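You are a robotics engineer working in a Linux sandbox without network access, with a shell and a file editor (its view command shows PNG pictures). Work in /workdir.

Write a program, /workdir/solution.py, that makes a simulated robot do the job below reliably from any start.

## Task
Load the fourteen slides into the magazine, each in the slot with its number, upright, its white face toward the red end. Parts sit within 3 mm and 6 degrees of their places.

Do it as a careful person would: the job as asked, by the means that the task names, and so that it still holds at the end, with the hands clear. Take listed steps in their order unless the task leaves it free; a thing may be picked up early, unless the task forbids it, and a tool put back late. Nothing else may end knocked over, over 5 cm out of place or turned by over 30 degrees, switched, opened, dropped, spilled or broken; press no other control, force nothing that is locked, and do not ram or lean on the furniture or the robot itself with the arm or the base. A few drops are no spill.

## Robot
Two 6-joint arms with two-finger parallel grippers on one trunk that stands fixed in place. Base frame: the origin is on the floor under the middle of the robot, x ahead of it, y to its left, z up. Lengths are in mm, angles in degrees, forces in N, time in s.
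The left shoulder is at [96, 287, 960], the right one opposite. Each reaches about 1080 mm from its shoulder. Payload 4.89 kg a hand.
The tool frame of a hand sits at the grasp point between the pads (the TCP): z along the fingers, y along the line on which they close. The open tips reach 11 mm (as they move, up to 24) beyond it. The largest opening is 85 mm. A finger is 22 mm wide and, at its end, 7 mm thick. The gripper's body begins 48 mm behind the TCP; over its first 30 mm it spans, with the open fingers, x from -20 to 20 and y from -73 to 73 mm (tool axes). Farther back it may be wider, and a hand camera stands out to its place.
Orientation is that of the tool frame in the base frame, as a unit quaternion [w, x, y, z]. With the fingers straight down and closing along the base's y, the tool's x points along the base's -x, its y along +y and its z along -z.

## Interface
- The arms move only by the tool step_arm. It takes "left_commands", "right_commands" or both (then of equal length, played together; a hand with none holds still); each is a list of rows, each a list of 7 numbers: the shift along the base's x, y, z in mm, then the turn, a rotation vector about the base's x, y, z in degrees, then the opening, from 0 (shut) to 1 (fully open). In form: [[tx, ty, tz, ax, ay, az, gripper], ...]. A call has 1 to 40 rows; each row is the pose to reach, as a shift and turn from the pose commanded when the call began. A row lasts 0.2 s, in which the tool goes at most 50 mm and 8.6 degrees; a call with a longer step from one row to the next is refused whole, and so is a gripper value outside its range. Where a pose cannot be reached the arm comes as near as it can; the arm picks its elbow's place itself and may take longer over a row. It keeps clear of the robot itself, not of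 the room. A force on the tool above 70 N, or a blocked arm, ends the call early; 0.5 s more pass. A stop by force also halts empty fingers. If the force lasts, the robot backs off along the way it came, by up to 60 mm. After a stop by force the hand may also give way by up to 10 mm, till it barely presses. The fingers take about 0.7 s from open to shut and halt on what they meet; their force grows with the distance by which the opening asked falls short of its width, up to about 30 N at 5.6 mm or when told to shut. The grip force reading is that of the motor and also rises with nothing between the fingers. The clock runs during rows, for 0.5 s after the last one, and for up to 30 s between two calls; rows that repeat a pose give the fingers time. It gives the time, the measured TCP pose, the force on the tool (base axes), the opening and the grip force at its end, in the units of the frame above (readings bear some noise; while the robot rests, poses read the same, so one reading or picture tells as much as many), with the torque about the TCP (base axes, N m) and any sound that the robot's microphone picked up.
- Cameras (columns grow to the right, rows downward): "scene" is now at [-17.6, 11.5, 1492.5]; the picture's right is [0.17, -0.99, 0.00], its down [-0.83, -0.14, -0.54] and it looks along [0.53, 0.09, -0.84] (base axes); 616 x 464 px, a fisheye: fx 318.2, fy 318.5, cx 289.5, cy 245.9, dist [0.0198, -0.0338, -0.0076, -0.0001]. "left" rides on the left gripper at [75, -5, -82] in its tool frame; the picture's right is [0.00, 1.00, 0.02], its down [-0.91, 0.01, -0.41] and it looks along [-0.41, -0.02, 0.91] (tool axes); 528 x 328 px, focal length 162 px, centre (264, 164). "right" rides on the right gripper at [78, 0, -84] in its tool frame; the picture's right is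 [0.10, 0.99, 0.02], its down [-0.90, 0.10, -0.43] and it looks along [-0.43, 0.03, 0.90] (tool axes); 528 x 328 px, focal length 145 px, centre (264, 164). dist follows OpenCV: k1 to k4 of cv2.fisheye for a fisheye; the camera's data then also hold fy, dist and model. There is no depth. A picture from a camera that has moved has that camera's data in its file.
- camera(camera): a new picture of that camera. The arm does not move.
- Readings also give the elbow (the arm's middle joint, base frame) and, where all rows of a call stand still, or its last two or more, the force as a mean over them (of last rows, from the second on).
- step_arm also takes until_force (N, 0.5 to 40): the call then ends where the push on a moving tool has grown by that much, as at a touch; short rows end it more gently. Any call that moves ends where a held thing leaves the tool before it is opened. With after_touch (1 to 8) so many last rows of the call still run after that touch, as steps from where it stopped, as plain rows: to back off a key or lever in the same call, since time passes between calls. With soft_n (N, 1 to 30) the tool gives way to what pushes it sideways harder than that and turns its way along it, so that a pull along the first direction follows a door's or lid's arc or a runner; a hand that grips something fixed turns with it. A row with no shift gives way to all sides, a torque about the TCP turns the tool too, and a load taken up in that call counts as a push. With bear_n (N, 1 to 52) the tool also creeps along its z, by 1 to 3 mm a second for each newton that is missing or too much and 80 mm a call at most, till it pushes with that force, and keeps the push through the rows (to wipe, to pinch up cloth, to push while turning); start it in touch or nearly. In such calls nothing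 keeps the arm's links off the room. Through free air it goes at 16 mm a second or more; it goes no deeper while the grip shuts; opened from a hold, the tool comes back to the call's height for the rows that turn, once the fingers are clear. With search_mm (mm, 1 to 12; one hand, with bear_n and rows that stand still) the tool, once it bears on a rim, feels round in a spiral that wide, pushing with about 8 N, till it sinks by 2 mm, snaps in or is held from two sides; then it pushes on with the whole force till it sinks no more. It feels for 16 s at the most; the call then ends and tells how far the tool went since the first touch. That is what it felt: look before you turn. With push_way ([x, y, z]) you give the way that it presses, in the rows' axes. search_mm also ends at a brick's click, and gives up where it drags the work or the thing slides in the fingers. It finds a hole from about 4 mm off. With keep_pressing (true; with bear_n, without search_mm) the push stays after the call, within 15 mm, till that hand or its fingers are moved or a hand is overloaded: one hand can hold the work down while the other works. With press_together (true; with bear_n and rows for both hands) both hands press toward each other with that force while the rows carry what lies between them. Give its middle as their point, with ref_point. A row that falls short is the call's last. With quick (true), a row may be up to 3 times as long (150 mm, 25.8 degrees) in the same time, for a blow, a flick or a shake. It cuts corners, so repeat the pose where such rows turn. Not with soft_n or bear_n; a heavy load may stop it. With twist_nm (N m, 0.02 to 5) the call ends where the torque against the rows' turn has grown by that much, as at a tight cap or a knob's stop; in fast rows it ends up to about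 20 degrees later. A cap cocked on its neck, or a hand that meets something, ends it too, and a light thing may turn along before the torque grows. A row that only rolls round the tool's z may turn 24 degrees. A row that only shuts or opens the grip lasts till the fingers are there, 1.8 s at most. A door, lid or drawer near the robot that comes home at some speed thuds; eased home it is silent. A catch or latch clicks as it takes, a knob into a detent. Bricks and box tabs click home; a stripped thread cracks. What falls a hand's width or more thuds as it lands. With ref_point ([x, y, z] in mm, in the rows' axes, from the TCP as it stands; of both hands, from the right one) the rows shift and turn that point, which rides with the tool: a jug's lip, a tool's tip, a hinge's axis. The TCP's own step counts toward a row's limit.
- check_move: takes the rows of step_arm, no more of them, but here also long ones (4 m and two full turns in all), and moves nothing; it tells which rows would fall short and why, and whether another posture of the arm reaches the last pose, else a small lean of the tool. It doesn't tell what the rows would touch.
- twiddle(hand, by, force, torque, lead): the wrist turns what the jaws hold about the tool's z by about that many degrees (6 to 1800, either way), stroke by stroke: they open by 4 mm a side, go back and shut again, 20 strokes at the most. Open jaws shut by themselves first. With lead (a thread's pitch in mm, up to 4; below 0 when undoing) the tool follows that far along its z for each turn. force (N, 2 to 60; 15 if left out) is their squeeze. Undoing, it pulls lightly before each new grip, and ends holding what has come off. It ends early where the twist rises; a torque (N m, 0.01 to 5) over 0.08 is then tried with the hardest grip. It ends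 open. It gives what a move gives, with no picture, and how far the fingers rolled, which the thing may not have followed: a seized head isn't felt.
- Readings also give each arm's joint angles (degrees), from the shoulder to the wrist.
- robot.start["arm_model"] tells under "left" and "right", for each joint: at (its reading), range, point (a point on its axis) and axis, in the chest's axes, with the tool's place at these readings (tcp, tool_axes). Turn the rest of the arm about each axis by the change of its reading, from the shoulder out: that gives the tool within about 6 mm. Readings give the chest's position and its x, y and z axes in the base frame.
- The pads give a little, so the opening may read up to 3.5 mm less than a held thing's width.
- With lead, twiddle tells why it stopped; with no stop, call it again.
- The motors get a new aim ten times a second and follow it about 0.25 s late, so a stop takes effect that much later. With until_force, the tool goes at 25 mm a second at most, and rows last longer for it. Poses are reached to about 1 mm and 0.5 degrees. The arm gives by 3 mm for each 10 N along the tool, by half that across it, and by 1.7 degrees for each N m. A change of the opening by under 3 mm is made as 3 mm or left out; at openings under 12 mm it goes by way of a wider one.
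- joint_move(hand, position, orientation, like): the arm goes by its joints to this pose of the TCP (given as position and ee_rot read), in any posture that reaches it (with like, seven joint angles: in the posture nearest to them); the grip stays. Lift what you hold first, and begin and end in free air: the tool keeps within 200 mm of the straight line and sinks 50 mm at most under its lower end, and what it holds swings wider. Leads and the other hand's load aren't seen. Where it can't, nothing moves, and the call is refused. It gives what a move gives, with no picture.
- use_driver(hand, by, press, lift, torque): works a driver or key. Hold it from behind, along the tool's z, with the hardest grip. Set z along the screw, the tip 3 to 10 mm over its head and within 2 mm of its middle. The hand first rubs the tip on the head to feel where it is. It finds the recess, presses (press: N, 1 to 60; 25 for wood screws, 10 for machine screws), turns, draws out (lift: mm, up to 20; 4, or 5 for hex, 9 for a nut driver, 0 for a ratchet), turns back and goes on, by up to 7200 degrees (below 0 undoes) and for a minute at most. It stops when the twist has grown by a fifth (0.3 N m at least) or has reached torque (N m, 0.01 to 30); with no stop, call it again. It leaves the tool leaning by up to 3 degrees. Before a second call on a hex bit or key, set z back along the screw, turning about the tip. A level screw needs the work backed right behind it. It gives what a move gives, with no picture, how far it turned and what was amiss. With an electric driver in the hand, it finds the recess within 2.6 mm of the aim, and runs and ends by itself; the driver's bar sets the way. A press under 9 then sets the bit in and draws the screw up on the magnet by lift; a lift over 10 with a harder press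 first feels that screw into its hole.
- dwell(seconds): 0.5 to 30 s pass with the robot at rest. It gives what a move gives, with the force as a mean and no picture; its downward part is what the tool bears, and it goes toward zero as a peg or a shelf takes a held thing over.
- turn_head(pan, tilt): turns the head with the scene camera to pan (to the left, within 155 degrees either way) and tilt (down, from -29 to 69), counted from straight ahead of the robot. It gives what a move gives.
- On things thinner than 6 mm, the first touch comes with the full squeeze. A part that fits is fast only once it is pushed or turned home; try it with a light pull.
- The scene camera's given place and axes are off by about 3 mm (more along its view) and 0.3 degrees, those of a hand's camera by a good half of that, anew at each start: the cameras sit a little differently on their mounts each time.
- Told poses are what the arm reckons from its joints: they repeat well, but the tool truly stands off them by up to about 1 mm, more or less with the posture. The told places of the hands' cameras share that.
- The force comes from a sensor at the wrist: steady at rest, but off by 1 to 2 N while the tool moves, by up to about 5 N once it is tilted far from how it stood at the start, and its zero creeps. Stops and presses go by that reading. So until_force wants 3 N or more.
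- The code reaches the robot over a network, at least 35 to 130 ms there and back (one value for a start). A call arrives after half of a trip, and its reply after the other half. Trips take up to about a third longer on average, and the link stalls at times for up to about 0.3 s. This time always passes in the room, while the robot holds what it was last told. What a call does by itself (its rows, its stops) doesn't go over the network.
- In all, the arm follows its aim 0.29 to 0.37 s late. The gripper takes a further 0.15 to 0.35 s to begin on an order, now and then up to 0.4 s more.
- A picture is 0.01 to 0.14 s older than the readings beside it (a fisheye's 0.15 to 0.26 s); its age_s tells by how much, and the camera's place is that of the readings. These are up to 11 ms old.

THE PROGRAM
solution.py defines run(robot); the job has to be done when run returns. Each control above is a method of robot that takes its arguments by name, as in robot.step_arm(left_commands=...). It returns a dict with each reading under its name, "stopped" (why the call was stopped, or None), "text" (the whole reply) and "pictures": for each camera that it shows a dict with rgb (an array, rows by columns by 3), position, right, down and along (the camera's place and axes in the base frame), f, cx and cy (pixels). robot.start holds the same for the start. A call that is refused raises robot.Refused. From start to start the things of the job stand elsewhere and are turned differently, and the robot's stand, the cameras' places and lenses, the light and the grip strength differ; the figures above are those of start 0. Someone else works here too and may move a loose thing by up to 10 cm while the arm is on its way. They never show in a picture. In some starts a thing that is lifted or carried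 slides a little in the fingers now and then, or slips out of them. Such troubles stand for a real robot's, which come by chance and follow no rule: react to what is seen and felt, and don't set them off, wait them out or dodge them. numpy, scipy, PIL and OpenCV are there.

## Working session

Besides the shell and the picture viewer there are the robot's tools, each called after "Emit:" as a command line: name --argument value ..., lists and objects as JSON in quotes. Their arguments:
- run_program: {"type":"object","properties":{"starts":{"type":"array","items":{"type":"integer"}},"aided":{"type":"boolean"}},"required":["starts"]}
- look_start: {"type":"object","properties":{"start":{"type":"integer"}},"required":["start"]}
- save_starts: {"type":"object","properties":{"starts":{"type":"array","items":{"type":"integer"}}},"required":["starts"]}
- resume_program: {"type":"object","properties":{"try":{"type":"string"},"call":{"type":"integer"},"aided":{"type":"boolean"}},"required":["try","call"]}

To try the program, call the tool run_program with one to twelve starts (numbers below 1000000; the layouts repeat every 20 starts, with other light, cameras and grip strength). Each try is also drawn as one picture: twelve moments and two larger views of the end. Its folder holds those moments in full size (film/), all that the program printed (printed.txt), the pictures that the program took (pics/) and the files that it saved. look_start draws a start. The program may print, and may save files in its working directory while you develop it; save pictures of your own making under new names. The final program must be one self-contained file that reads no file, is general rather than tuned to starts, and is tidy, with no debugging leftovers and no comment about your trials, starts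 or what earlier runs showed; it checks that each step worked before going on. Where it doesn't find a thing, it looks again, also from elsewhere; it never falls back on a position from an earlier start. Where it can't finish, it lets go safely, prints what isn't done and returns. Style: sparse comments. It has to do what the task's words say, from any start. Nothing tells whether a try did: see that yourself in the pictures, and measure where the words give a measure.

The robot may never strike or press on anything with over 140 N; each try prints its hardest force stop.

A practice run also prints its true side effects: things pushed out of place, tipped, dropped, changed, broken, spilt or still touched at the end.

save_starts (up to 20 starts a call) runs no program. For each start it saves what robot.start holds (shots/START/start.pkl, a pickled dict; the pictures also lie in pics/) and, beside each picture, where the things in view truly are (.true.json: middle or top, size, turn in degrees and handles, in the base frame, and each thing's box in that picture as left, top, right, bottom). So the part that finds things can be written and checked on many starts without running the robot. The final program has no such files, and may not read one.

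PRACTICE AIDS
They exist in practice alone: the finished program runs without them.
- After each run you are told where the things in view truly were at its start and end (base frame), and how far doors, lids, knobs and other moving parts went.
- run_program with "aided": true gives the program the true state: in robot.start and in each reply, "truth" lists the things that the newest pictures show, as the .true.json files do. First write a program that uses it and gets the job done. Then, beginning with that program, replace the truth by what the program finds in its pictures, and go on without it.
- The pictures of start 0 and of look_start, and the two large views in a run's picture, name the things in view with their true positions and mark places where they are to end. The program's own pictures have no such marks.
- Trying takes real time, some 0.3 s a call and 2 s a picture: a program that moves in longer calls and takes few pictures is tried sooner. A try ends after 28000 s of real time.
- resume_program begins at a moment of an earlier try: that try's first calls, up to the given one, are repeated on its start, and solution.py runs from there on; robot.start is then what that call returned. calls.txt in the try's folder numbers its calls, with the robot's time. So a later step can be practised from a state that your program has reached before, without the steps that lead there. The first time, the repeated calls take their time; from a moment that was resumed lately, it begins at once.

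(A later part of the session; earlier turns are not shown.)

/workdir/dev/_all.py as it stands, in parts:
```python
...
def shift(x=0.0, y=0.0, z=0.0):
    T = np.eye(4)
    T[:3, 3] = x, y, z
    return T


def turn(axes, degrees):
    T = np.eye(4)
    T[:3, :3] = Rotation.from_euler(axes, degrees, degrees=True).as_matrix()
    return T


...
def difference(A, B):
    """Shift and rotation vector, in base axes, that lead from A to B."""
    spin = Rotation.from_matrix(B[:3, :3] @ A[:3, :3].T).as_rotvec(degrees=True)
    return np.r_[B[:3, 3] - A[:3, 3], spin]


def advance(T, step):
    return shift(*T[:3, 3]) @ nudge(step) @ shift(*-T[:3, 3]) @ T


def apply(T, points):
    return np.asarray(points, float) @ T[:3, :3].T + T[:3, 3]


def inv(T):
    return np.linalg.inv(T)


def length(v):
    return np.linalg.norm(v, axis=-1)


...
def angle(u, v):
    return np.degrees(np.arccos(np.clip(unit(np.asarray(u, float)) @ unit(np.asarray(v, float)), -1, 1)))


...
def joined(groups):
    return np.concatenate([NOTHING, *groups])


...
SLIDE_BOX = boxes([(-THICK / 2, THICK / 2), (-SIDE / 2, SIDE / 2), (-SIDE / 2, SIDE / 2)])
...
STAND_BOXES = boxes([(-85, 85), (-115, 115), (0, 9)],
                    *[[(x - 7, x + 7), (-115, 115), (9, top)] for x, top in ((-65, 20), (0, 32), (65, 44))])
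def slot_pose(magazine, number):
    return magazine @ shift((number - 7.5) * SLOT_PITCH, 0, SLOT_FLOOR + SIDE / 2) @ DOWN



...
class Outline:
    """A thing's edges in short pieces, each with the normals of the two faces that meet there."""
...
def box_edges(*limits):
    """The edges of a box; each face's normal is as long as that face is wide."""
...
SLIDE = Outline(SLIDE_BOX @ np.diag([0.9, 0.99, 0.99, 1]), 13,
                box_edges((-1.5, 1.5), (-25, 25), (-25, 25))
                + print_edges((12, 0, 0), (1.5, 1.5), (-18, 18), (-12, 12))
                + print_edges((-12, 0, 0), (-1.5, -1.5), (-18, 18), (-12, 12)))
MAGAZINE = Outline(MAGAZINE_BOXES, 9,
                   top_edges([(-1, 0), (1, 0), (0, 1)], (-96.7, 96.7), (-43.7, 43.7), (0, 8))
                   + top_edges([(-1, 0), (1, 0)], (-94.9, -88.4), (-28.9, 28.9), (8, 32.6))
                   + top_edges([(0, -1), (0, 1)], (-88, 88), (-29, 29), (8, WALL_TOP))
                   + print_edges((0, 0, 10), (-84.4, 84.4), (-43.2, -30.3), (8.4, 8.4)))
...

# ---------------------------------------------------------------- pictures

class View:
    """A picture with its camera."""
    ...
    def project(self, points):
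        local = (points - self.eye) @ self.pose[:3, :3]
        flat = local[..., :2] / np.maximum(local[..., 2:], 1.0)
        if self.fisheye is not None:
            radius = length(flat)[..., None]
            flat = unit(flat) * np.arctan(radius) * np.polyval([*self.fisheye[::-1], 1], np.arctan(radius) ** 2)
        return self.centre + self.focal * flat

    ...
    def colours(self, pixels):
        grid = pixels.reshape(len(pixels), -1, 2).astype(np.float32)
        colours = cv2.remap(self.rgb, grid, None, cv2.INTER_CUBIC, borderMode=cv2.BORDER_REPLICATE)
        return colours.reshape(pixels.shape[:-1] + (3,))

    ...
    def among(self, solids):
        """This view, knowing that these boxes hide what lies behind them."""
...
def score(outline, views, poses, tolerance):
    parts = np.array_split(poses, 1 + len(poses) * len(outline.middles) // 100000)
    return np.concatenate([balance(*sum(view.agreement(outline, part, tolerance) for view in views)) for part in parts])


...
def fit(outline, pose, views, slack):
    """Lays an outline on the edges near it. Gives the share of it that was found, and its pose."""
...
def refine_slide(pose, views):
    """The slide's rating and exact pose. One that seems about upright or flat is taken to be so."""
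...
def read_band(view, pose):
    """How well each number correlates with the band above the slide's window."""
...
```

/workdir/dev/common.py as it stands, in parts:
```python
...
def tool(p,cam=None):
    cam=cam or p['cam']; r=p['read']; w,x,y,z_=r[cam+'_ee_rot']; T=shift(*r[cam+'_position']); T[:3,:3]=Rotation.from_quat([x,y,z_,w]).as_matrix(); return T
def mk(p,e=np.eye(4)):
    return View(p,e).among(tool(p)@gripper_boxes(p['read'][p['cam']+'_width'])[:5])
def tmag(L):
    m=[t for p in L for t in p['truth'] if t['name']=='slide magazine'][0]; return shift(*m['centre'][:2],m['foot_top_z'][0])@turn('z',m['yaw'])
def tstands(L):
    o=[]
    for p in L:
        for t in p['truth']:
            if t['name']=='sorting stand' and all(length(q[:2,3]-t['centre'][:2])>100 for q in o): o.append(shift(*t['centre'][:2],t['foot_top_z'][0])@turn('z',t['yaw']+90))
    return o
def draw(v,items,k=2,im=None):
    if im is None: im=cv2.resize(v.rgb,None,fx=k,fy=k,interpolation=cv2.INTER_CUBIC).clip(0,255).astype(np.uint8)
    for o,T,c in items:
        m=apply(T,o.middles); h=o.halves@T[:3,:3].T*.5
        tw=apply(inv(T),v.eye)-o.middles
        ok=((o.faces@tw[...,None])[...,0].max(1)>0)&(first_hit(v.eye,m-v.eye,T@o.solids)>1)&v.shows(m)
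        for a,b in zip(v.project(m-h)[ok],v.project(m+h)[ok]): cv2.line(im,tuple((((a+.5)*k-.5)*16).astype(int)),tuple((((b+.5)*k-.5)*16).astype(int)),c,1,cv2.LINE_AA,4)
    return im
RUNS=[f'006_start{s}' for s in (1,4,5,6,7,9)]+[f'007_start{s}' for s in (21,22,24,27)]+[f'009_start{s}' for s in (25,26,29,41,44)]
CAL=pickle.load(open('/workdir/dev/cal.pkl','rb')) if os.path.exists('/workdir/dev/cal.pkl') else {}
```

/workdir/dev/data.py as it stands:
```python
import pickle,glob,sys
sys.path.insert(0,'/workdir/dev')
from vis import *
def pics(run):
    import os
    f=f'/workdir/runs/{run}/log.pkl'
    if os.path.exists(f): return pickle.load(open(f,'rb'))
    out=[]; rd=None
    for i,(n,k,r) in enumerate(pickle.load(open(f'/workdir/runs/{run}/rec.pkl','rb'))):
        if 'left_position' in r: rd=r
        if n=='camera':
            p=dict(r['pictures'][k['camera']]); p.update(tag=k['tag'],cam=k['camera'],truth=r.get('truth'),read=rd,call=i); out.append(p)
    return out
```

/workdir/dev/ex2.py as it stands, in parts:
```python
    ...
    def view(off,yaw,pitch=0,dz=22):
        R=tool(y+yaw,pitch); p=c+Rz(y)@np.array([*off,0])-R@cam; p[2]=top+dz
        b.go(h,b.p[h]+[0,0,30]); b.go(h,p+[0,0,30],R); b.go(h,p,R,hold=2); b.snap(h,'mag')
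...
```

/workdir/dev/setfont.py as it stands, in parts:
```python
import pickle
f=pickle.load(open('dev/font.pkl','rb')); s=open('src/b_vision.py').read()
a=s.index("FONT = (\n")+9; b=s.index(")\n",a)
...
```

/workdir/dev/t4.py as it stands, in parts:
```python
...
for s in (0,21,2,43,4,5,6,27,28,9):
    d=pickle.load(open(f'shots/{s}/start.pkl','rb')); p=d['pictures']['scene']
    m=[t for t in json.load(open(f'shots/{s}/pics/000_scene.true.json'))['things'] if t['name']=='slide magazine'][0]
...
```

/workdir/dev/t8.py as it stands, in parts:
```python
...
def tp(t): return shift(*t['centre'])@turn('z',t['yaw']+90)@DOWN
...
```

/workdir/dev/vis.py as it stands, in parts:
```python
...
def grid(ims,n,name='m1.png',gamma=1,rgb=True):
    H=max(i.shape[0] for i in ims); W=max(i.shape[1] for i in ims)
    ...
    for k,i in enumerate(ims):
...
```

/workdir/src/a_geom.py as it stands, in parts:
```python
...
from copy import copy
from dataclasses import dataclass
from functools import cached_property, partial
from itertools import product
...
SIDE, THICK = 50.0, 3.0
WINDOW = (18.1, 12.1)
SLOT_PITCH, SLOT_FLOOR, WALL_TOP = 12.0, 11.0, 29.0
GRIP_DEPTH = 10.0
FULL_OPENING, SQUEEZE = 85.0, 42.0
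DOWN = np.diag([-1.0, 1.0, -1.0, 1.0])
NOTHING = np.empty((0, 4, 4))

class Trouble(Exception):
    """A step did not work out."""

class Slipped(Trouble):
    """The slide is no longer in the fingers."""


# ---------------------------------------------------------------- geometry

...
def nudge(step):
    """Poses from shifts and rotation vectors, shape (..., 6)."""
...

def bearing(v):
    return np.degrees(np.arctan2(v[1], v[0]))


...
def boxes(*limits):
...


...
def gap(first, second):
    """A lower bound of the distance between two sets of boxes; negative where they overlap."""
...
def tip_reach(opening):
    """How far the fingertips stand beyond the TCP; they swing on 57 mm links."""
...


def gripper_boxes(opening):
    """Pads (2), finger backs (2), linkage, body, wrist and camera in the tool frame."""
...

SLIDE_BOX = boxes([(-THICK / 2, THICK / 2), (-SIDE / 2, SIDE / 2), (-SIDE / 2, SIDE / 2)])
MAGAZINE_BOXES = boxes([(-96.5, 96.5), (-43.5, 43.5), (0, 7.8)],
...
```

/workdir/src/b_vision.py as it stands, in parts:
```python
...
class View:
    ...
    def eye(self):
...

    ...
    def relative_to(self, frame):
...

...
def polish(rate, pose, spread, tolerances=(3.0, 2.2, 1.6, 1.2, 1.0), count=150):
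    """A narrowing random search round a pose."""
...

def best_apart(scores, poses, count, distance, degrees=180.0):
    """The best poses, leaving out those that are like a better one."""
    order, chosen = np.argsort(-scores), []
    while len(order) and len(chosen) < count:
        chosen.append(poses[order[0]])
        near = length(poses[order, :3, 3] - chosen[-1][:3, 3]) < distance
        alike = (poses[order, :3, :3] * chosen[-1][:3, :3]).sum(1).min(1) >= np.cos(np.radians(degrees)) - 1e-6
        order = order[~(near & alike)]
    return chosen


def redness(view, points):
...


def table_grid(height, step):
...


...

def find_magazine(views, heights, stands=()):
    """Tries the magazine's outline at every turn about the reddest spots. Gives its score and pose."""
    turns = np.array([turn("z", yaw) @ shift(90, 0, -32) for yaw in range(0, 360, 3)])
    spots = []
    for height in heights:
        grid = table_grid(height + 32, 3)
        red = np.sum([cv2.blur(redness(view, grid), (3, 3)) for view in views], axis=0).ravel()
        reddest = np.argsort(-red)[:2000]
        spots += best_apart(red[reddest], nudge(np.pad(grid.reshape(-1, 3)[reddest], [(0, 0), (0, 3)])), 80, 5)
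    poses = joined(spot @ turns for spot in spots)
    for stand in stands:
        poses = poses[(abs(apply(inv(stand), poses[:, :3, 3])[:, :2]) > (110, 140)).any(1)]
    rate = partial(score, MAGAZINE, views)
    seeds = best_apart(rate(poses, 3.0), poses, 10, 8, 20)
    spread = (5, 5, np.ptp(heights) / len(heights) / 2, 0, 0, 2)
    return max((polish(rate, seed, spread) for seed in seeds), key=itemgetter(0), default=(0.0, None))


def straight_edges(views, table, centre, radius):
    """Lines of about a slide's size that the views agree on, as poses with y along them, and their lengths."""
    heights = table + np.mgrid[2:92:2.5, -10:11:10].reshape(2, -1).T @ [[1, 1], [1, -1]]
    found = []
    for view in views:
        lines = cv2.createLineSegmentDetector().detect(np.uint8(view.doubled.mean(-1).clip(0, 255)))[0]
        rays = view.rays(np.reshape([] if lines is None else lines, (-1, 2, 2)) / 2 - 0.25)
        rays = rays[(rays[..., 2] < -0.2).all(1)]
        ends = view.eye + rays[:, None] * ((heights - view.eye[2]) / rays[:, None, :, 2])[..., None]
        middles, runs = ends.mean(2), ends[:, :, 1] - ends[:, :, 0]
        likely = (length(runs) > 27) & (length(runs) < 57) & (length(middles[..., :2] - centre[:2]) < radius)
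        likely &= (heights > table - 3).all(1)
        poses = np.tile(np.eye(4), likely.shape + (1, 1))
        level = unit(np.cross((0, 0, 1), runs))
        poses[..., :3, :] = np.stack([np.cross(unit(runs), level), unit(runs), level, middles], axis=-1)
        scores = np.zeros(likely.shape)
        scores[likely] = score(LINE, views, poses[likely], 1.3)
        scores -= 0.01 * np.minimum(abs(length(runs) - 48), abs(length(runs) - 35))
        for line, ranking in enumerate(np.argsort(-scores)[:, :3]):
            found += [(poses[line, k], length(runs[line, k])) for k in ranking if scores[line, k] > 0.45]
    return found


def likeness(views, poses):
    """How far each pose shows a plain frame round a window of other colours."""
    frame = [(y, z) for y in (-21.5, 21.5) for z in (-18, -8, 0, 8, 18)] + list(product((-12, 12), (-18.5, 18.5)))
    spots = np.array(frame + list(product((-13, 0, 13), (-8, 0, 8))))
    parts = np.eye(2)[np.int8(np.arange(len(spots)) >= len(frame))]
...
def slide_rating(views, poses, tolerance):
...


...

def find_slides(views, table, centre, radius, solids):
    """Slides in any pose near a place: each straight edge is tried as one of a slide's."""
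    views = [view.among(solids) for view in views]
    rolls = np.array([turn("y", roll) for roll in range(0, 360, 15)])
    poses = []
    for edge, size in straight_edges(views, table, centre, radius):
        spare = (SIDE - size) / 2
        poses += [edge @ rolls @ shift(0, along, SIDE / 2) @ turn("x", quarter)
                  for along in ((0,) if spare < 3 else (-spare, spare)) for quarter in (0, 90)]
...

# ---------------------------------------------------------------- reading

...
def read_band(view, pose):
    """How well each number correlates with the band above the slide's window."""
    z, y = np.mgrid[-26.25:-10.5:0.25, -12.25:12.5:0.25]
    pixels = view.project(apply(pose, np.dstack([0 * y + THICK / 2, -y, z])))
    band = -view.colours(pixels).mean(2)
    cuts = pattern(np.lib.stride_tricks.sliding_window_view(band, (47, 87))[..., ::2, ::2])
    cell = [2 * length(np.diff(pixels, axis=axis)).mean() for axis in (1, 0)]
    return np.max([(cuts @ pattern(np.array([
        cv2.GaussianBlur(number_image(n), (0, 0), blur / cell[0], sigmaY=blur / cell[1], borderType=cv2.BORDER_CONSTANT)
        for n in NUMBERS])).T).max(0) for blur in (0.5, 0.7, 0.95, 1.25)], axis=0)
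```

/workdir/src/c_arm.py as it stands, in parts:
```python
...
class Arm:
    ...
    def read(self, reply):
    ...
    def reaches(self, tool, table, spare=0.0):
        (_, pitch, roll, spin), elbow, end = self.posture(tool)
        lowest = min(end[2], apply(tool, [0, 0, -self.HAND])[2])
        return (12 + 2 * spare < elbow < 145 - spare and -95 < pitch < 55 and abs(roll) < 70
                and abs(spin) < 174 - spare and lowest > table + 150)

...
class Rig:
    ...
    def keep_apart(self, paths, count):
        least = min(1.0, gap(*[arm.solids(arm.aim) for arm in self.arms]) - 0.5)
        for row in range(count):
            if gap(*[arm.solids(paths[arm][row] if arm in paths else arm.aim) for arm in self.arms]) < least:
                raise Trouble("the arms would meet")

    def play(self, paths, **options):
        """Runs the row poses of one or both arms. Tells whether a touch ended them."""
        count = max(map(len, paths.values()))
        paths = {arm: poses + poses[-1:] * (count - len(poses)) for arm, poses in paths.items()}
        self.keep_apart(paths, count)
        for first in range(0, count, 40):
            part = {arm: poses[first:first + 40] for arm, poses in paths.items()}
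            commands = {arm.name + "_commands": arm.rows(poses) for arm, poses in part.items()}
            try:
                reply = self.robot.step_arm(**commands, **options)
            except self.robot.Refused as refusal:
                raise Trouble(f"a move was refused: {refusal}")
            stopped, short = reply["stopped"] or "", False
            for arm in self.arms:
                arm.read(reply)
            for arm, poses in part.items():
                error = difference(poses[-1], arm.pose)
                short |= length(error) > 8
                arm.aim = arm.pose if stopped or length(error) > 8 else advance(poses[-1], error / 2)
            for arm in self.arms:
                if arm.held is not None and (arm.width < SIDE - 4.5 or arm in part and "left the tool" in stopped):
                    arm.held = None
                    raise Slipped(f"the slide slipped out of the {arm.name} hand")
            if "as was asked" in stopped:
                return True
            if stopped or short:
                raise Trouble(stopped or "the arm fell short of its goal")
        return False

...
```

```bash
cd /workdir && cat > dev/t17.py <<'E'
from t8 import *
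TOP=Outline(SLIDE.solids,8,[e for e in box_edges((-1.5,1.5),(-25,25),(-25,-13)) if e[2].sum(0)[2]<=0])
R=[];MG=[]
for r in RUNS[:10]:
    L=pics(r); M=tmag(L)
    for p in L:
        if p['tag'] not in('post','pre'): continue
        T,e=CAL[r,p['cam']]; v=mk(p,e); A=tool(p)
        occ={}
        for t in p['truth']:
            if t['name']!='mounted slide': continue
            q=apply(inv(M),t['centre'])
            if abs(q[2]-36)<2 and abs(q[1])<3 and abs(q[0])<85: occ[int(round(q[0]/12+7.5))]=t
        sol=lambda ns:joined(slot_pose(T,n)@SLIDE_BOX for n in ns)
        if p['tag']=='pre': v=v.among(A@shift(z=36.5)@SLIDE_BOX)
        s,T2=fit(MAGAZINE,T,[v.among(sol(occ))],(1,1,0,0,0,.5))
        bad=max(fit(MAGAZINE,T@shift(*d),[v.among(joined(slot_pose(T@shift(*d),n)@SLIDE_BOX for n in occ))],(1,1,0,0,0,.5))[0] for d in((12,0),(-12,0),(0,14),(24,0),(-7,0)))
        MG.append((p['tag']=='pre',s,*(inv(T)@T2)[:2,3],bad))
        if p['tag']=='pre': continue
        k=int(round(apply(inv(T),A[:3,3])[0]/12+7.5))
        for n in (k-1,k,k+1):
            if not 1<=n<=14: continue
            w=v.among(sol(set(occ)-{n})); P=slot_pose(T,n)
            R.append((n in occ,n==k,fit(TOP,P,[w],(.7,.5,.3,0,0,.5))[0],score(TOP,[w],P[None],1.5)[0],fit(TOP,shift(z=8)@P,[w],(.7,.5,.3,0,0,.5))[0]))
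R=np.array(R);MG=np.array(MG); pc=[0,2,10,50,90,98,100]
for nm,m in(('occ',R[:,1]>0),('empty',R[:,0]==0)): print(nm,m.sum(),np.percentile(R[m,2:],pc,axis=0).T)
for k in(0,1): print(np.percentile(MG[MG[:,0]==k,1:],pc,axis=0).T)
E
python dev/t17.py
```

```text
occ 84 [[0.45 0.49 0.59 0.78 0.85 0.85 0.85]
 [0.42 0.53 0.65 0.81 0.88 0.9  0.91]
 [0.36 0.37 0.55 0.72 0.84 0.85 0.85]]
empty 78 [[0.09 0.21 0.46 0.61 0.78 0.83 0.85]
 [0.02 0.03 0.42 0.58 0.72 0.78 0.79]
 [0.04 0.13 0.37 0.59 0.74 0.77 0.78]]
[[ 0.76  0.77  0.8   0.9   0.94  0.96  0.96]
 [-1.71 -0.58 -0.32  0.05  1.01  1.25  2.64]
 [-0.77 -0.62 -0.31 -0.02  0.15  0.27  0.27]
 [ 0.69  0.7   0.77  0.84  0.9   0.91  0.95]]
[[ 0.04  0.06  0.8   0.89  0.94  0.95  0.96]
 [-1.73 -0.49 -0.27  0.08  0.89  1.44  2.58]
 [-1.02 -0.56 -0.31 -0.04  0.2   0.33  1.01]
 [ 0.05  0.09  0.75  0.85  0.9   0.92  0.96]]
```

```bash
cd /workdir && cat > dev/t17.py <<'E'
from t8 import *
R=[];MG=[];ims=[];H=[]; rng=np.random.default_rng(0)
def band(v,q,c):
    o=np.argsort(-c); ratio=(1-c[o[1]]**2)/(1-c[o[0]]**2)
    Z,Y=np.mgrid[-30:5:.5,-28:28:.5]; im=v.colours(v.project(apply(q,np.dstack([Y*0+1.5,-Y,Z])))); im=(im*200/np.percentile(im,90)).clip(0,255).astype(np.uint8)
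    cv2.putText(im,'%d %.2f %.2f'%(o[0]+1,c[o[0]],ratio),(0,66),0,.45,(0,255,0)); return c[o[0]],ratio,im
for r in RUNS[:10]:
    L=pics(r); M=tmag(L); S=tstands(L)
    for p in L:
        if p['tag'] not in('post','hover'): continue
        T,e=CAL[r,p['cam']]; v=mk(p,e); A=tool(p)
        sl=[t for t in p['truth'] if t['name']=='mounted slide']
        t=min(sl,key=lambda t:length((t['centre']-A[:3,3])[:2])); P=tp(t); white=apply(inv(P),v.eye)[0]>0
        if p['tag']=='hover':
            if not white: P=P@turn('z',180)
            w=v.among(joined([s@STAND_BOXES for s in S]+[tp(u)@SLIDE_BOX for u in sl if u is not t]))
            s,q=refine_slide(advance(P,rng.normal(size=6)*[1.2,1.2,1.2,0,0,1.5]),[w])
            a=rng.uniform(0,7); s2,_=refine_slide(shift(40*np.cos(a),40*np.sin(a))@P,[w])
            b=band(v,q,read_band(v,q)); H.append((white,s,s2,*difference(P,q),*b[:2]))
            if white: ims.append((0,*b))
            continue
        occ=[int(round(q[0]/12+7.5)) for q in (apply(inv(M),u['centre']) for u in sl) if abs(q[2]-36)<2 and abs(q[1])<3 and abs(q[0])<85]
        def f(T): return fit(MAGAZINE,T,[v.among(joined(slot_pose(T,n)@SLIDE_BOX for n in occ))],(1,1,0,0,0,.5))
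        for k in range(6): a=rng.uniform(0,7); d=rng.uniform(15,100); MG.append(f(T@shift(d*np.cos(a),d*np.sin(a)))[0])
        k=int(round(apply(inv(T),A[:3,3])[0]/12+7.5)); q=slot_pose(f(T)[1],k)
        if apply(inv(q),v.eye)[0]<0: q=q@turn('z',180)
        b=band(v,q,read_band(v,q)); R.append((white,*b[:2]))
        if white: ims.append((1,*b))
R=np.array(R);H=np.array(H); pc=[0,2,10,50,90,98,100]
print(np.percentile(MG,[50,80,90,95,98]))
for w in(0,1): print(w,np.percentile(R[R[:,0]==w,1:],pc,axis=0).T,np.percentile(H[H[:,0]==w,1:],pc,axis=0).T,sep='\n')
grid([x[3] for k in(0,1) for x in sorted([x for x in ims if x[0]==k],key=lambda x:x[2])[:28]],14)
E
python dev/t17.py
```

```text
[0.29 0.46 0.58 0.68 0.78]
0
[[0.04 0.09 0.2  0.35 0.5  0.62 0.72]
 [1.   1.   1.   1.01 1.05 1.08 1.15]]
[[ 0.49  0.57  0.67  0.76  0.87  0.91  0.92]
 [ 0.    0.03  0.06  0.13  0.22  0.29  0.3 ]
 [-1.25 -0.96 -0.13  1.31  2.14  2.44  2.52]
 [-1.36 -1.11 -0.92  0.61  1.15  1.34  1.53]
 [-3.81 -3.74 -2.79 -1.67  0.51  0.98  2.29]
 [-1.93 -1.6   0.    0.    0.    2.56  3.84]
 [-4.62 -3.   -2.01  0.    0.    0.    0.  ]
 [-0.82 -0.68 -0.32  0.06  0.95  1.18  1.45]
 [ 0.11  0.13  0.17  0.29  0.43  0.45  0.49]
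 [ 1.    1.    1.    1.01  1.06  1.08  1.09]]
1
[[0.43 0.45 0.75 0.96 0.97 0.98 0.98]
 [1.01 1.02 1.15 2.44 3.75 4.5  4.9 ]]
[[ 0.58  0.63  0.68  0.85  0.95  0.98  0.99]
 [ 0.01  0.01  0.03  0.11  0.19  0.26  0.27]
 [-1.54 -1.38 -0.85 -0.19  0.47  0.77  1.03]
 [-1.28 -1.21 -0.67  0.14  0.87  1.11  1.13]
 [-1.97 -1.59 -0.66  0.52  1.92  2.36  2.59]
 [ 0.    0.    0.    0.    0.    0.    0.  ]
 [ 0.    0.    0.    0.    0.    0.    0.  ]
 [-0.87 -0.69 -0.46  0.03  0.54  0.7   0.73]
 [ 0.9   0.91  0.94  0.95  0.97  0.98  0.98]
 [ 1.39  1.39  1.54  3.1   4.51  5.43  5.66]]
```

View /workdir/m1.png

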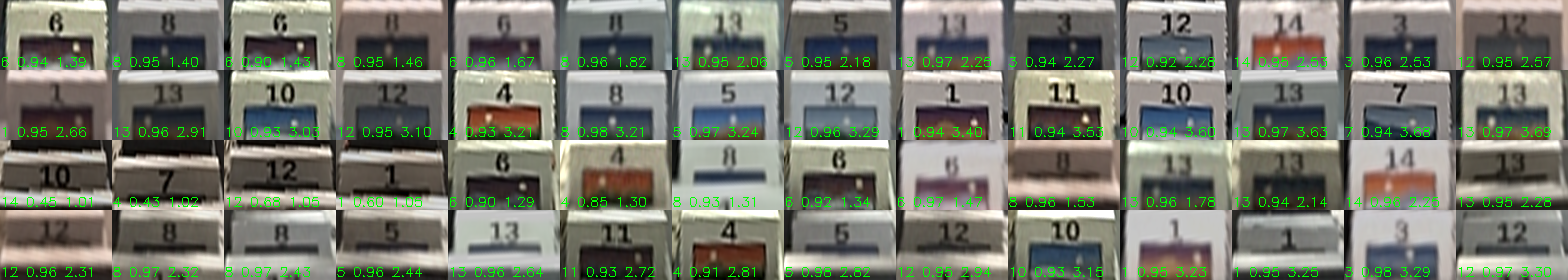

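```bash
cd /workdir && cat > dev/t16.py <<'E'
from common import *
import json
ims=[]
for s in range(10):
    st=pickle.load(open(f'shots/{s}/start.pkl','rb')); v=View(st['pictures']['scene'])
    X,Y=np.mgrid[1250:200:-2.5,1050:-50:-2.5]
    im=v.colours(v.project(np.dstack([X,Y,X*0+741]))).clip(0,255).astype(np.uint8).copy()
    for x in range(300,1300,100):
        cv2.putText(im,str(x),(405,int((1250-x)/2.5)+4),0,.35,(255,255,0))
        for y in range(0,1100,100): cv2.drawMarker(im,(int((1050-y)/2.5),int((1250-x)/2.5)),(0,255,255),0,5)
    for y in range(0,1100,100): cv2.putText(im,str(y),(int((1050-y)/2.5)-12,410),0,.35,(255,255,0))
    cv2.putText(im,str(s),(5,25),0,.9,(255,255,0),2); ims.append(im)
grid(ims,4,gamma=.7)
E
python dev/t16.py
```

```text
(no output)
```

View /workdir/m1.png

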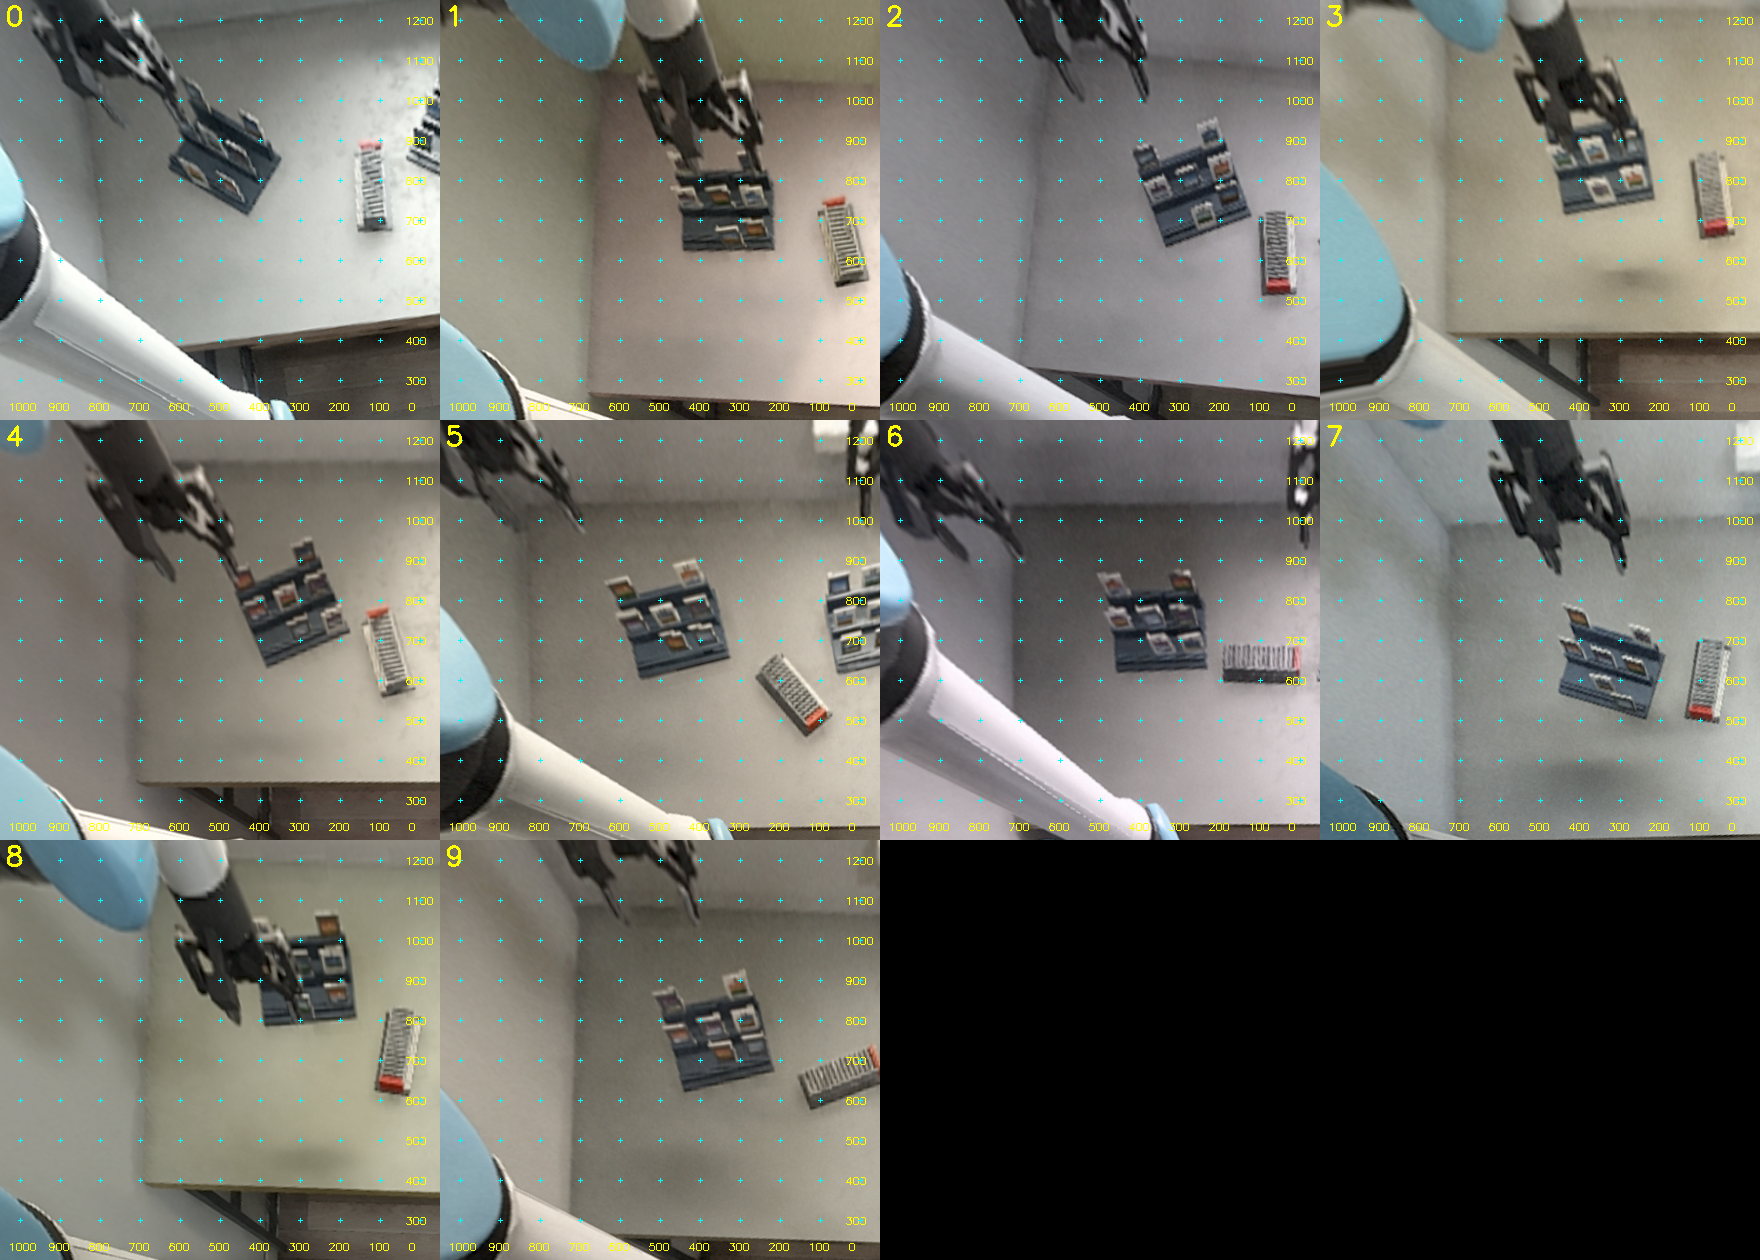

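```bash
cd /workdir && python - <<'E'
import re
s=open('src/a_geom.py').read()
s=s.replace("WINDOW = (18.1, 12.1)\n","BAND = (1.5, 0.0, -18.5)\n")
s=s.replace("GRIP_DEPTH = 10.0\nFULL_OPENING, SQUEEZE = 85.0, 42.0\n","CEILING = 100.0\nTABLE_RANGE = (690.0, 790.0)\nFULL_OPENING, WIDE, NARROW, SQUEEZE = 85.0, 62.0, 56.0, 42.0\n")
s=s.replace("NOTHING = np.empty((0, 4, 4))","FLIP = np.diag([-1.0, -1.0, 1.0, 1.0])\nSYMMETRIES = np.array([np.eye(4), FLIP, DOWN, FLIP @ DOWN])\nNOTHING = np.empty((0, 4, 4))")
s=s.replace('''class Slipped(Trouble):
    """The slide is no longer in the fingers."""


''','')
s=s.replace("from dataclasses import dataclass\n","")
s=s.replace("SLIDE_BOX = boxes(","TIP = tip_reach(SIDE)\nPADS = gripper_boxes(SIDE)[:2]\nSLIDE_BOX = boxes(")
open('src/a_geom.py','w').write(s)

s=open('src/b_vision.py').read()
a=s.index("def find_magazine"); b=s.index("def straight_edges")
s=s[:a]+'''def find_magazine(views, table, stands):
    """Tries the magazine's outline at every turn about the reddest spots. Gives its score and pose."""
    turns = np.array([turn("z", yaw) @ shift(90, 0, -32) for yaw in range(0, 360, 3)])
    grid = table_grid(table + 32, 3)
    red = np.sum([cv2.blur(redness(view, grid), (3, 3)) for view in views], axis=0).ravel()
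    reddest = np.argsort(-red)[:2000]
    spots = best_apart(red[reddest], nudge(np.pad(grid.reshape(-1, 3)[reddest], [(0, 0), (0, 3)])), 80, 5)
    poses = joined(spot @ turns for spot in spots)
    for stand in stands:
        poses = poses[(abs(apply(inv(stand), poses[:, :3, 3])[:, :2]) > (110, 140)).any(1)]
    rate = partial(score, MAGAZINE, views)
    seeds = best_apart(rate(poses, 3.0), poses, 10, 8, 20)
    return max((polish(rate, seed, (5, 5, 0, 0, 0, 2)) for seed in seeds), key=itemgetter(0), default=(0.0, None))


'''+s[b:]
a=s.index("    found = []\n    for rating, pose in sorted((refine"); b=s.index("# ---------------------------------------------------------------- reading")
s=s[:a]+'''    found = []
    for _, pose in sorted((refine_slide(pose, views) for _, pose in polished[:36]), key=itemgetter(0), reverse=True):
        if any(distance(pose, other) < 8 or gap(pose @ SLIDE_BOX, other @ SLIDE_BOX) < -2 for other in found):
            continue
        if slide_rating(views, pose[None], 1.0)[0] > least and length((pose[:3, 3] - centre)[:2]) < radius:
            found.append(pose)
            views = [view.among(pose @ SLIDE_BOX) for view in views]
    return found


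def find_hold(hold, views):
    """The rating and pose of a held slide, which may have slid or swung between the pads."""
    slack, rate = (1, 0.4, 1, 0.5, 2, 0.5), partial(slide_rating, views)
    slips = nudge([(x, 0, z, 0, swing, 0)
                   for x, z, swing in product(range(-6, 7, 3), range(-6, 10, 3), range(-88, 90, 4))])
    guesses = shift(z=TIP - 4) @ slips @ shift(z=4 - TIP) @ hold
    guesses = joined([guesses, guesses @ turn("x", 90)])
    slipped = polish(rate, guesses[rate(guesses, 2.5).argmax()], (1.5, 0.3, 1.5, 1, 3, 1), (2.0, 1.5, 1.2, 1.0))[1]
    holds = np.array([fit(SLIDE, start, views, slack)[1] for start in (hold, slipped)])
    ratings = rate(holds, 1.0)
    return ratings.max(), holds[(ratings + (0.12, 0)).argmax()]


'''+s[b:]
s=s.replace("def find_slides(views, table, centre, radius, solids):","def find_slides(views, table, centre, radius, solids, least):")
s=s.replace("def best_apart(scores, poses, count, distance, degrees=180.0):","def best_apart(scores, poses, count, radius, degrees=180.0):").replace("near = length(poses[order, :3, 3] - chosen[-1][:3, 3]) < distance","near = distance(poses[order], chosen[-1]) < radius")
s=s.replace("np.mgrid[-26.25:-10.5:0.25,","np.mgrid[-28.25:-8.5:0.25,")
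open('src/b_vision.py','w').write(s)
s=open('src/a_geom.py').read()
s=s.replace('''def bearing(v):''','''def distance(A, B):
    return length((A - B)[..., :3, 3])


def bearing(v):''')
open('src/a_geom.py','w').write(s)
s=open('src/c_arm.py').read()
s=s.replace("raise Slipped(","raise Trouble(").replace("abs(roll) < 70","abs(roll) < 56 - spare")
open('src/c_arm.py','w').write(s)
E
cat > dev/t18.py <<'E'
from t8 import *
rng=np.random.default_rng(1);E=[]
for r in RUNS[:10]:
    for i,p in enumerate(pics(r)):
        if p['tag'] not in('pre','held') or rng.random()<.4: continue
        A=tool(p); v=mk(p,CAL[r,p['cam']][1]).relative_to(A)
        t=[t for t in p['truth'] if t['name']=='mounted slide' and length(apply(inv(A),t['centre'])-[0,0,36])<12]
        if not t: continue
        H=inv(A)@tp(t[0]); H=H if H[0,0]>0 else H@FLIP
        t0=time.time()
        for k,g in enumerate((shift(z=36.5),shift(rng.uniform(-3,3),0,17+rng.uniform(-5,3))@turn('y',rng.uniform(-25,25))@shift(z=19.5),shift(z=33),shift(z=17)@turn('y',5)@shift(z=19.5))):
            s,q=find_hold(g,[v]); E.append([k,s,*(q@shift(z=25)-H@shift(z=25))[:3,3],*difference(H,q)[3:]])
E=np.array(E); print(time.time()-t0)
for k in range(4): e=E[E[:,0]==k,1:]; print(k,len(e),e.mean(0),e.std(0),e.min(0),e.max(0),sep='\n')
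E
python dev/t18.py
```

```text
0.2633199691772461
0
87
[ 0.73 -0.44  0.09  0.01 -0.02 -0.08  0.01]
[0.09 1.37 0.54 0.95 0.19 2.37 0.29]
[ 0.49 -5.16 -1.07 -4.44 -1.09 -7.25 -1.55]
[ 0.9   8.08  1.82  2.    0.3  17.31  0.93]
1
87
[ 0.72 -2.    0.16  1.47 -0.19 -0.66 -0.07]
[0.09 3.13 0.7  2.95 0.84 4.19 0.71]
[  0.49 -11.1   -1.25  -4.32  -2.78 -15.23  -2.25]
[ 0.89  5.4   2.16  8.86  1.96 10.58  2.06]
2
87
[ 0.72 -0.81  0.11 -0.44 -0.07 -0.08 -0.04]
[0.09 2.39 0.64 3.26 0.65 3.34 0.51]
[  0.51  -8.81  -1.56  -5.84  -2.59 -10.75  -1.48]
[ 0.9   3.09  1.67  8.15  1.54 13.05  1.78]
3
87
[ 0.72  0.38  0.14  1.02 -0.19  1.93 -0.06]
[0.1  3.55 0.65 2.55 0.77 4.23 0.76]
[  0.48  -8.04  -1.28  -4.91  -2.85 -11.43  -3.49]
[ 0.9  10.32  1.82  8.32  2.73 23.03  1.92]
```

```bash
cd /workdir && cat > dev/t19.py <<'E'
from t8 import *
for r in RUNS:
    o=[]
    for i,p in enumerate(pics(r)):
        if p['tag'] not in('pre','held','show'): continue
        c=p['cam'] if p['tag']!='show' else 'left' if p['cam']=='right' else 'right'
        A=tool(p,c)
        t=[t for t in p['truth'] if t['name']=='mounted slide' and length(apply(inv(A),t['centre'])-[0,0,36])<25]
        if not t: continue
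        q=apply(inv(A),t[0]['centre']); o.append([*q,t[0].get('tilt',0)-angle(A[:3,2],(0,0,-1))])
    o=np.array(o); m=np.median(o,0); print(r,len(o),m,[x.round(1).tolist() for x in o-m if abs(x[:3]).max()>1.3])
E
python dev/t19.py
cat > dev/t20.py <<'E'
from t8 import *
ims=[]
for r in RUNS[:2]:
    for p in [p for p in pics(r) if p['tag']=='cal'][:4]:
        T,e=CAL[r,p['cam']]; v=mk(p,e); x,y=v.project(apply(T,[0,0,25])).astype(int); x=np.clip(x-90,0,348); y=np.clip(y-60,0,208); ims.append(z(p['rgb'],x,y,180,120,2.5))
grid(ims,4)
E
python dev/t20.py
```

```text
006_start1 14 [-0.27  0.73 36.35 -0.11] [[1.5, -0.5, 0.4, -0.1]]
006_start4 14 [ 0.25 -0.03 36.2  -0.16] []
006_start5 14 [ 0.01 -0.16 36.55 -0.23] []
006_start6 14 [ 0.1  -0.05 36.3  -0.16] []
006_start7 14 [-0.21 -0.22 36.95 -0.16] []
006_start9 14 [-0.12  0.2  36.9  -0.11] [[-1.6, 0.2, 0.1, -0.0]]
007_start21 30 [ 0.06  0.1  36.3  -0.16] [[0.3, 0.4, 5.3, -0.1]]
007_start22 16 [ 0.34  0.18 36.2  -0.14] []
007_start24 34 [ 0.13 -0.2  36.4  -0.11] []
007_start27 34 [-0.22  0.22 36.85 -0.16] []
009_start25 11 [-0.14 -0.02 36.4  -0.02] []
009_start26 13 [-0.03 -0.   35.96  0.07] [[2.0, 0.5, 1.0, -2.8]]
009_start29 2 [ 1.27  0.1  36.3   0.06] []
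009_start41 11 [ 0.42  0.53 36.34  0.  ] [[-1.8, 0.3, 0.3, 0.1]]
009_start44 9 [ 0.3   0.22 36.92 -0.1 ] [[1.7, -0.0, 0.8, -3.9], [0.3, 0.0, 3.5, 0.0], [-1.3, 0.1, -0.3, 0.3], [-0.0, 0.1, -2.2, 0.2]]
```

View /workdir/m1.png

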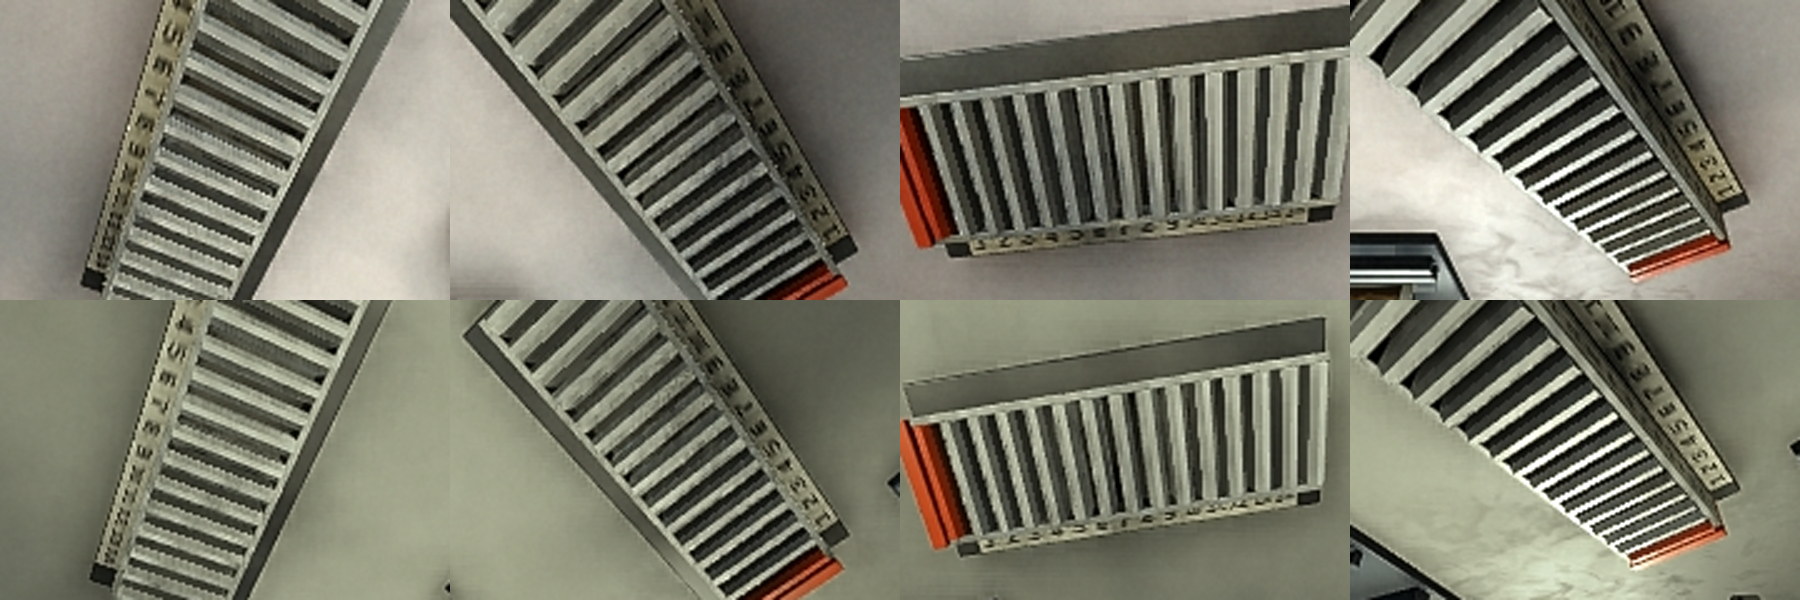

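```bash
cd /workdir && cat > dev/t18.py <<'E'
from t8 import *
rng=np.random.default_rng(1);D=[]
for r in RUNS[:10]:
    for i,p in enumerate(pics(r)):
        if p['tag'] not in('pre','held') or rng.random()<.4: continue
        A=tool(p); v=mk(p,CAL[r,p['cam']][1]).relative_to(A)
        t=[t for t in p['truth'] if t['name']=='mounted slide' and length(apply(inv(A),t['centre'])-[0,0,36])<12]
        if not t: continue
        H=inv(A)@tp(t[0]); H=H if H[0,0]>0 else H@FLIP
        D.append((v,H,(shift(rng.normal(),0,36.5+rng.normal()),shift(z=32),shift(z=17)@turn('y',rng.choice([-5,5]))@shift(z=19.5),shift(z=17)@turn('y',rng.choice([-20,20]))@shift(z=19.5))))
def fh(hold,views,w,slack):
    steps=np.array([(x,0,z,0,s,0) for x,z,s in product(range(-4,5,2),range(-4,9),range(-40,41,2))])
    g=shift(z=TIP-4)@nudge(steps)@shift(z=4-TIP)@hold
    r=slide_rating(views,g,1.0)*np.exp(-abs(steps)@(w[0],0,w[1],0,0,0)-w[2]*np.sqrt(abs(steps[:,4])))
    q=fit(SLIDE,g[r.argmax()],views,slack)[1]
    return slide_rating(views,q[None],1.0)[0],q
for w,sl in (((.04,.015,.03),(1,.4,1,.5,2,.5)),((.04,.015,.03),(.4,.4,.5,.5,.5,.5)),((.06,.03,.05),(.4,.4,.5,.5,.5,.5)),((.06,.02,.08),(.4,.4,.5,.5,.5,.5))):
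    E=[];t0=time.time()
    for v,H,G in D:
        for k,g in enumerate(G):
            s,q=fh(g,[v],w,sl); E.append([k,s,*(q@shift(z=25)-H@shift(z=25))[[0,2],3],difference(H,q)[4]])
    E=np.array(E); print(w,sl,(time.time()-t0)/len(E))
    for k in range(4): e=E[E[:,0]==k,1:]; print(k,e.mean(0),e.std(0),e.min(0),e.max(0))
E
python dev/t18.py
```

```text
(0.04, 0.015, 0.03) (1, 0.4, 1, 0.5, 2, 0.5) 0.056473225027650266
0 [ 0.73 -1.39  0.11 -1.2 ] [0.09 2.09 1.38 2.74] [  0.49  -9.85  -4.12 -13.49] [0.89 1.87 4.49 1.43]
1 [ 0.73 -1.11 -0.58 -1.38] [0.09 1.83 1.27 2.72] [  0.53  -9.35  -5.25 -13.88] [0.89 1.1  2.62 1.12]
2 [ 0.73 -1.24 -0.07 -1.23] [0.09 2.08 1.09 2.73] [  0.47  -7.69  -2.48 -10.9 ] [0.89 6.31 2.97 6.  ]
3 [ 0.73 -1.64 -0.14 -1.8 ] [0.09 2.47 0.96 3.26] [  0.49 -10.79  -2.21 -16.07] [0.9  0.93 2.48 0.79]
(0.04, 0.015, 0.03) (0.4, 0.4, 0.5, 0.5, 0.5, 0.5) 0.032650578153002395
0 [ 0.73 -1.4   0.   -1.35] [0.09 2.06 1.36 2.65] [  0.51  -9.89  -4.13 -13.8 ] [0.89 1.47 4.34 0.34]
1 [ 0.72 -1.06 -0.75 -1.49] [0.09 1.83 1.24 2.72] [  0.54  -9.54  -5.26 -14.  ] [0.9  1.18 1.96 0.36]
2 [ 0.73 -1.39 -0.22 -1.62] [0.08 2.13 1.1  2.89] [  0.53  -8.07  -2.86 -11.11] [0.89 5.69 3.23 5.35]
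3 [ 0.73 -1.67 -0.3  -2.02] [0.09 2.58 0.96 3.37] [  0.5  -10.91  -2.28 -16.11] [0.9  1.49 2.38 2.04]
(0.06, 0.03, 0.05) (0.4, 0.4, 0.5, 0.5, 0.5, 0.5) 0.03169997576828841
0 [ 0.72 -1.05 -0.13 -1.06] [0.09 1.79 1.22 2.23] [  0.49  -9.25  -3.22 -11.4 ] [0.89 1.3  4.34 0.49]
1 [ 0.71 -0.82 -0.89 -1.15] [0.1  1.77 1.37 2.53] [  0.46  -9.54  -5.26 -14.  ] [0.9  1.45 1.96 0.39]
2 [ 0.72 -1.42 -0.35 -1.69] [0.09 2.23 0.98 2.82] [  0.51  -8.07  -4.33 -10.75] [0.89 5.69 1.73 5.41]
3 [ 0.72 -1.87 -0.3  -2.3 ] [0.09 2.78 0.94 3.67] [  0.5  -10.91  -2.28 -16.11] [0.9  1.49 2.38 2.04]
(0.06, 0.02, 0.08) (0.4, 0.4, 0.5, 0.5, 0.5, 0.5) 0.031074407336476085
0 [ 0.72 -0.59 -0.18 -0.51] [0.1  1.32 1.26 1.33] [ 0.47 -6.04 -3.32 -6.21] [0.89 2.36 2.9  0.49]
1 [ 0.71 -0.42 -0.78 -0.54] [0.11 1.2  1.4  1.52] [ 0.46 -6.87 -5.26 -8.27] [0.9  1.45 2.01 0.39]
2 [ 0.69 -0.95 -0.34 -1.03] [0.1  2.8  1.18 3.78] [  0.44  -8.07  -4.16 -10.75] [0.89 5.69 3.23 5.41]
3 [ 0.72 -1.96 -0.35 -2.44] [0.1  3.77 1.08 5.  ] [  0.44 -13.75  -4.74 -19.63] [ 0.9  16.1   2.38 20.15]
```

```bash
cd /workdir && sed -n '1,16p' dev/t18.py > dev/t21.py && cat >> dev/t21.py <<'E'
ims=[]
for v,H,G in D:
    s,q=fh(G[0],[v],(.04,.015,.03),(.4,.4,.5,.5,.5,.5)); e=difference(H,q)[4]
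    x,y=(v.project(H[:3,3])*5).astype(int)
    im=np.hstack([draw(v,it,5)[y-130:y+100,x-200:x+200] for it in([],[(SLIDE,H,(0,255,0)),(SLIDE,q,(255,0,0))])]); cv2.putText(im,'%.1f %.2f %.2f'%(e,s,slide_rating([v],H[None],1)[0]),(0,20),0,.6,(255,255,0)); ims.append((e,im))
grid([i for e,i in sorted(ims,key=lambda x:x[0])[:10]],2)
E
python dev/t21.py
```

```text
(no output)
```

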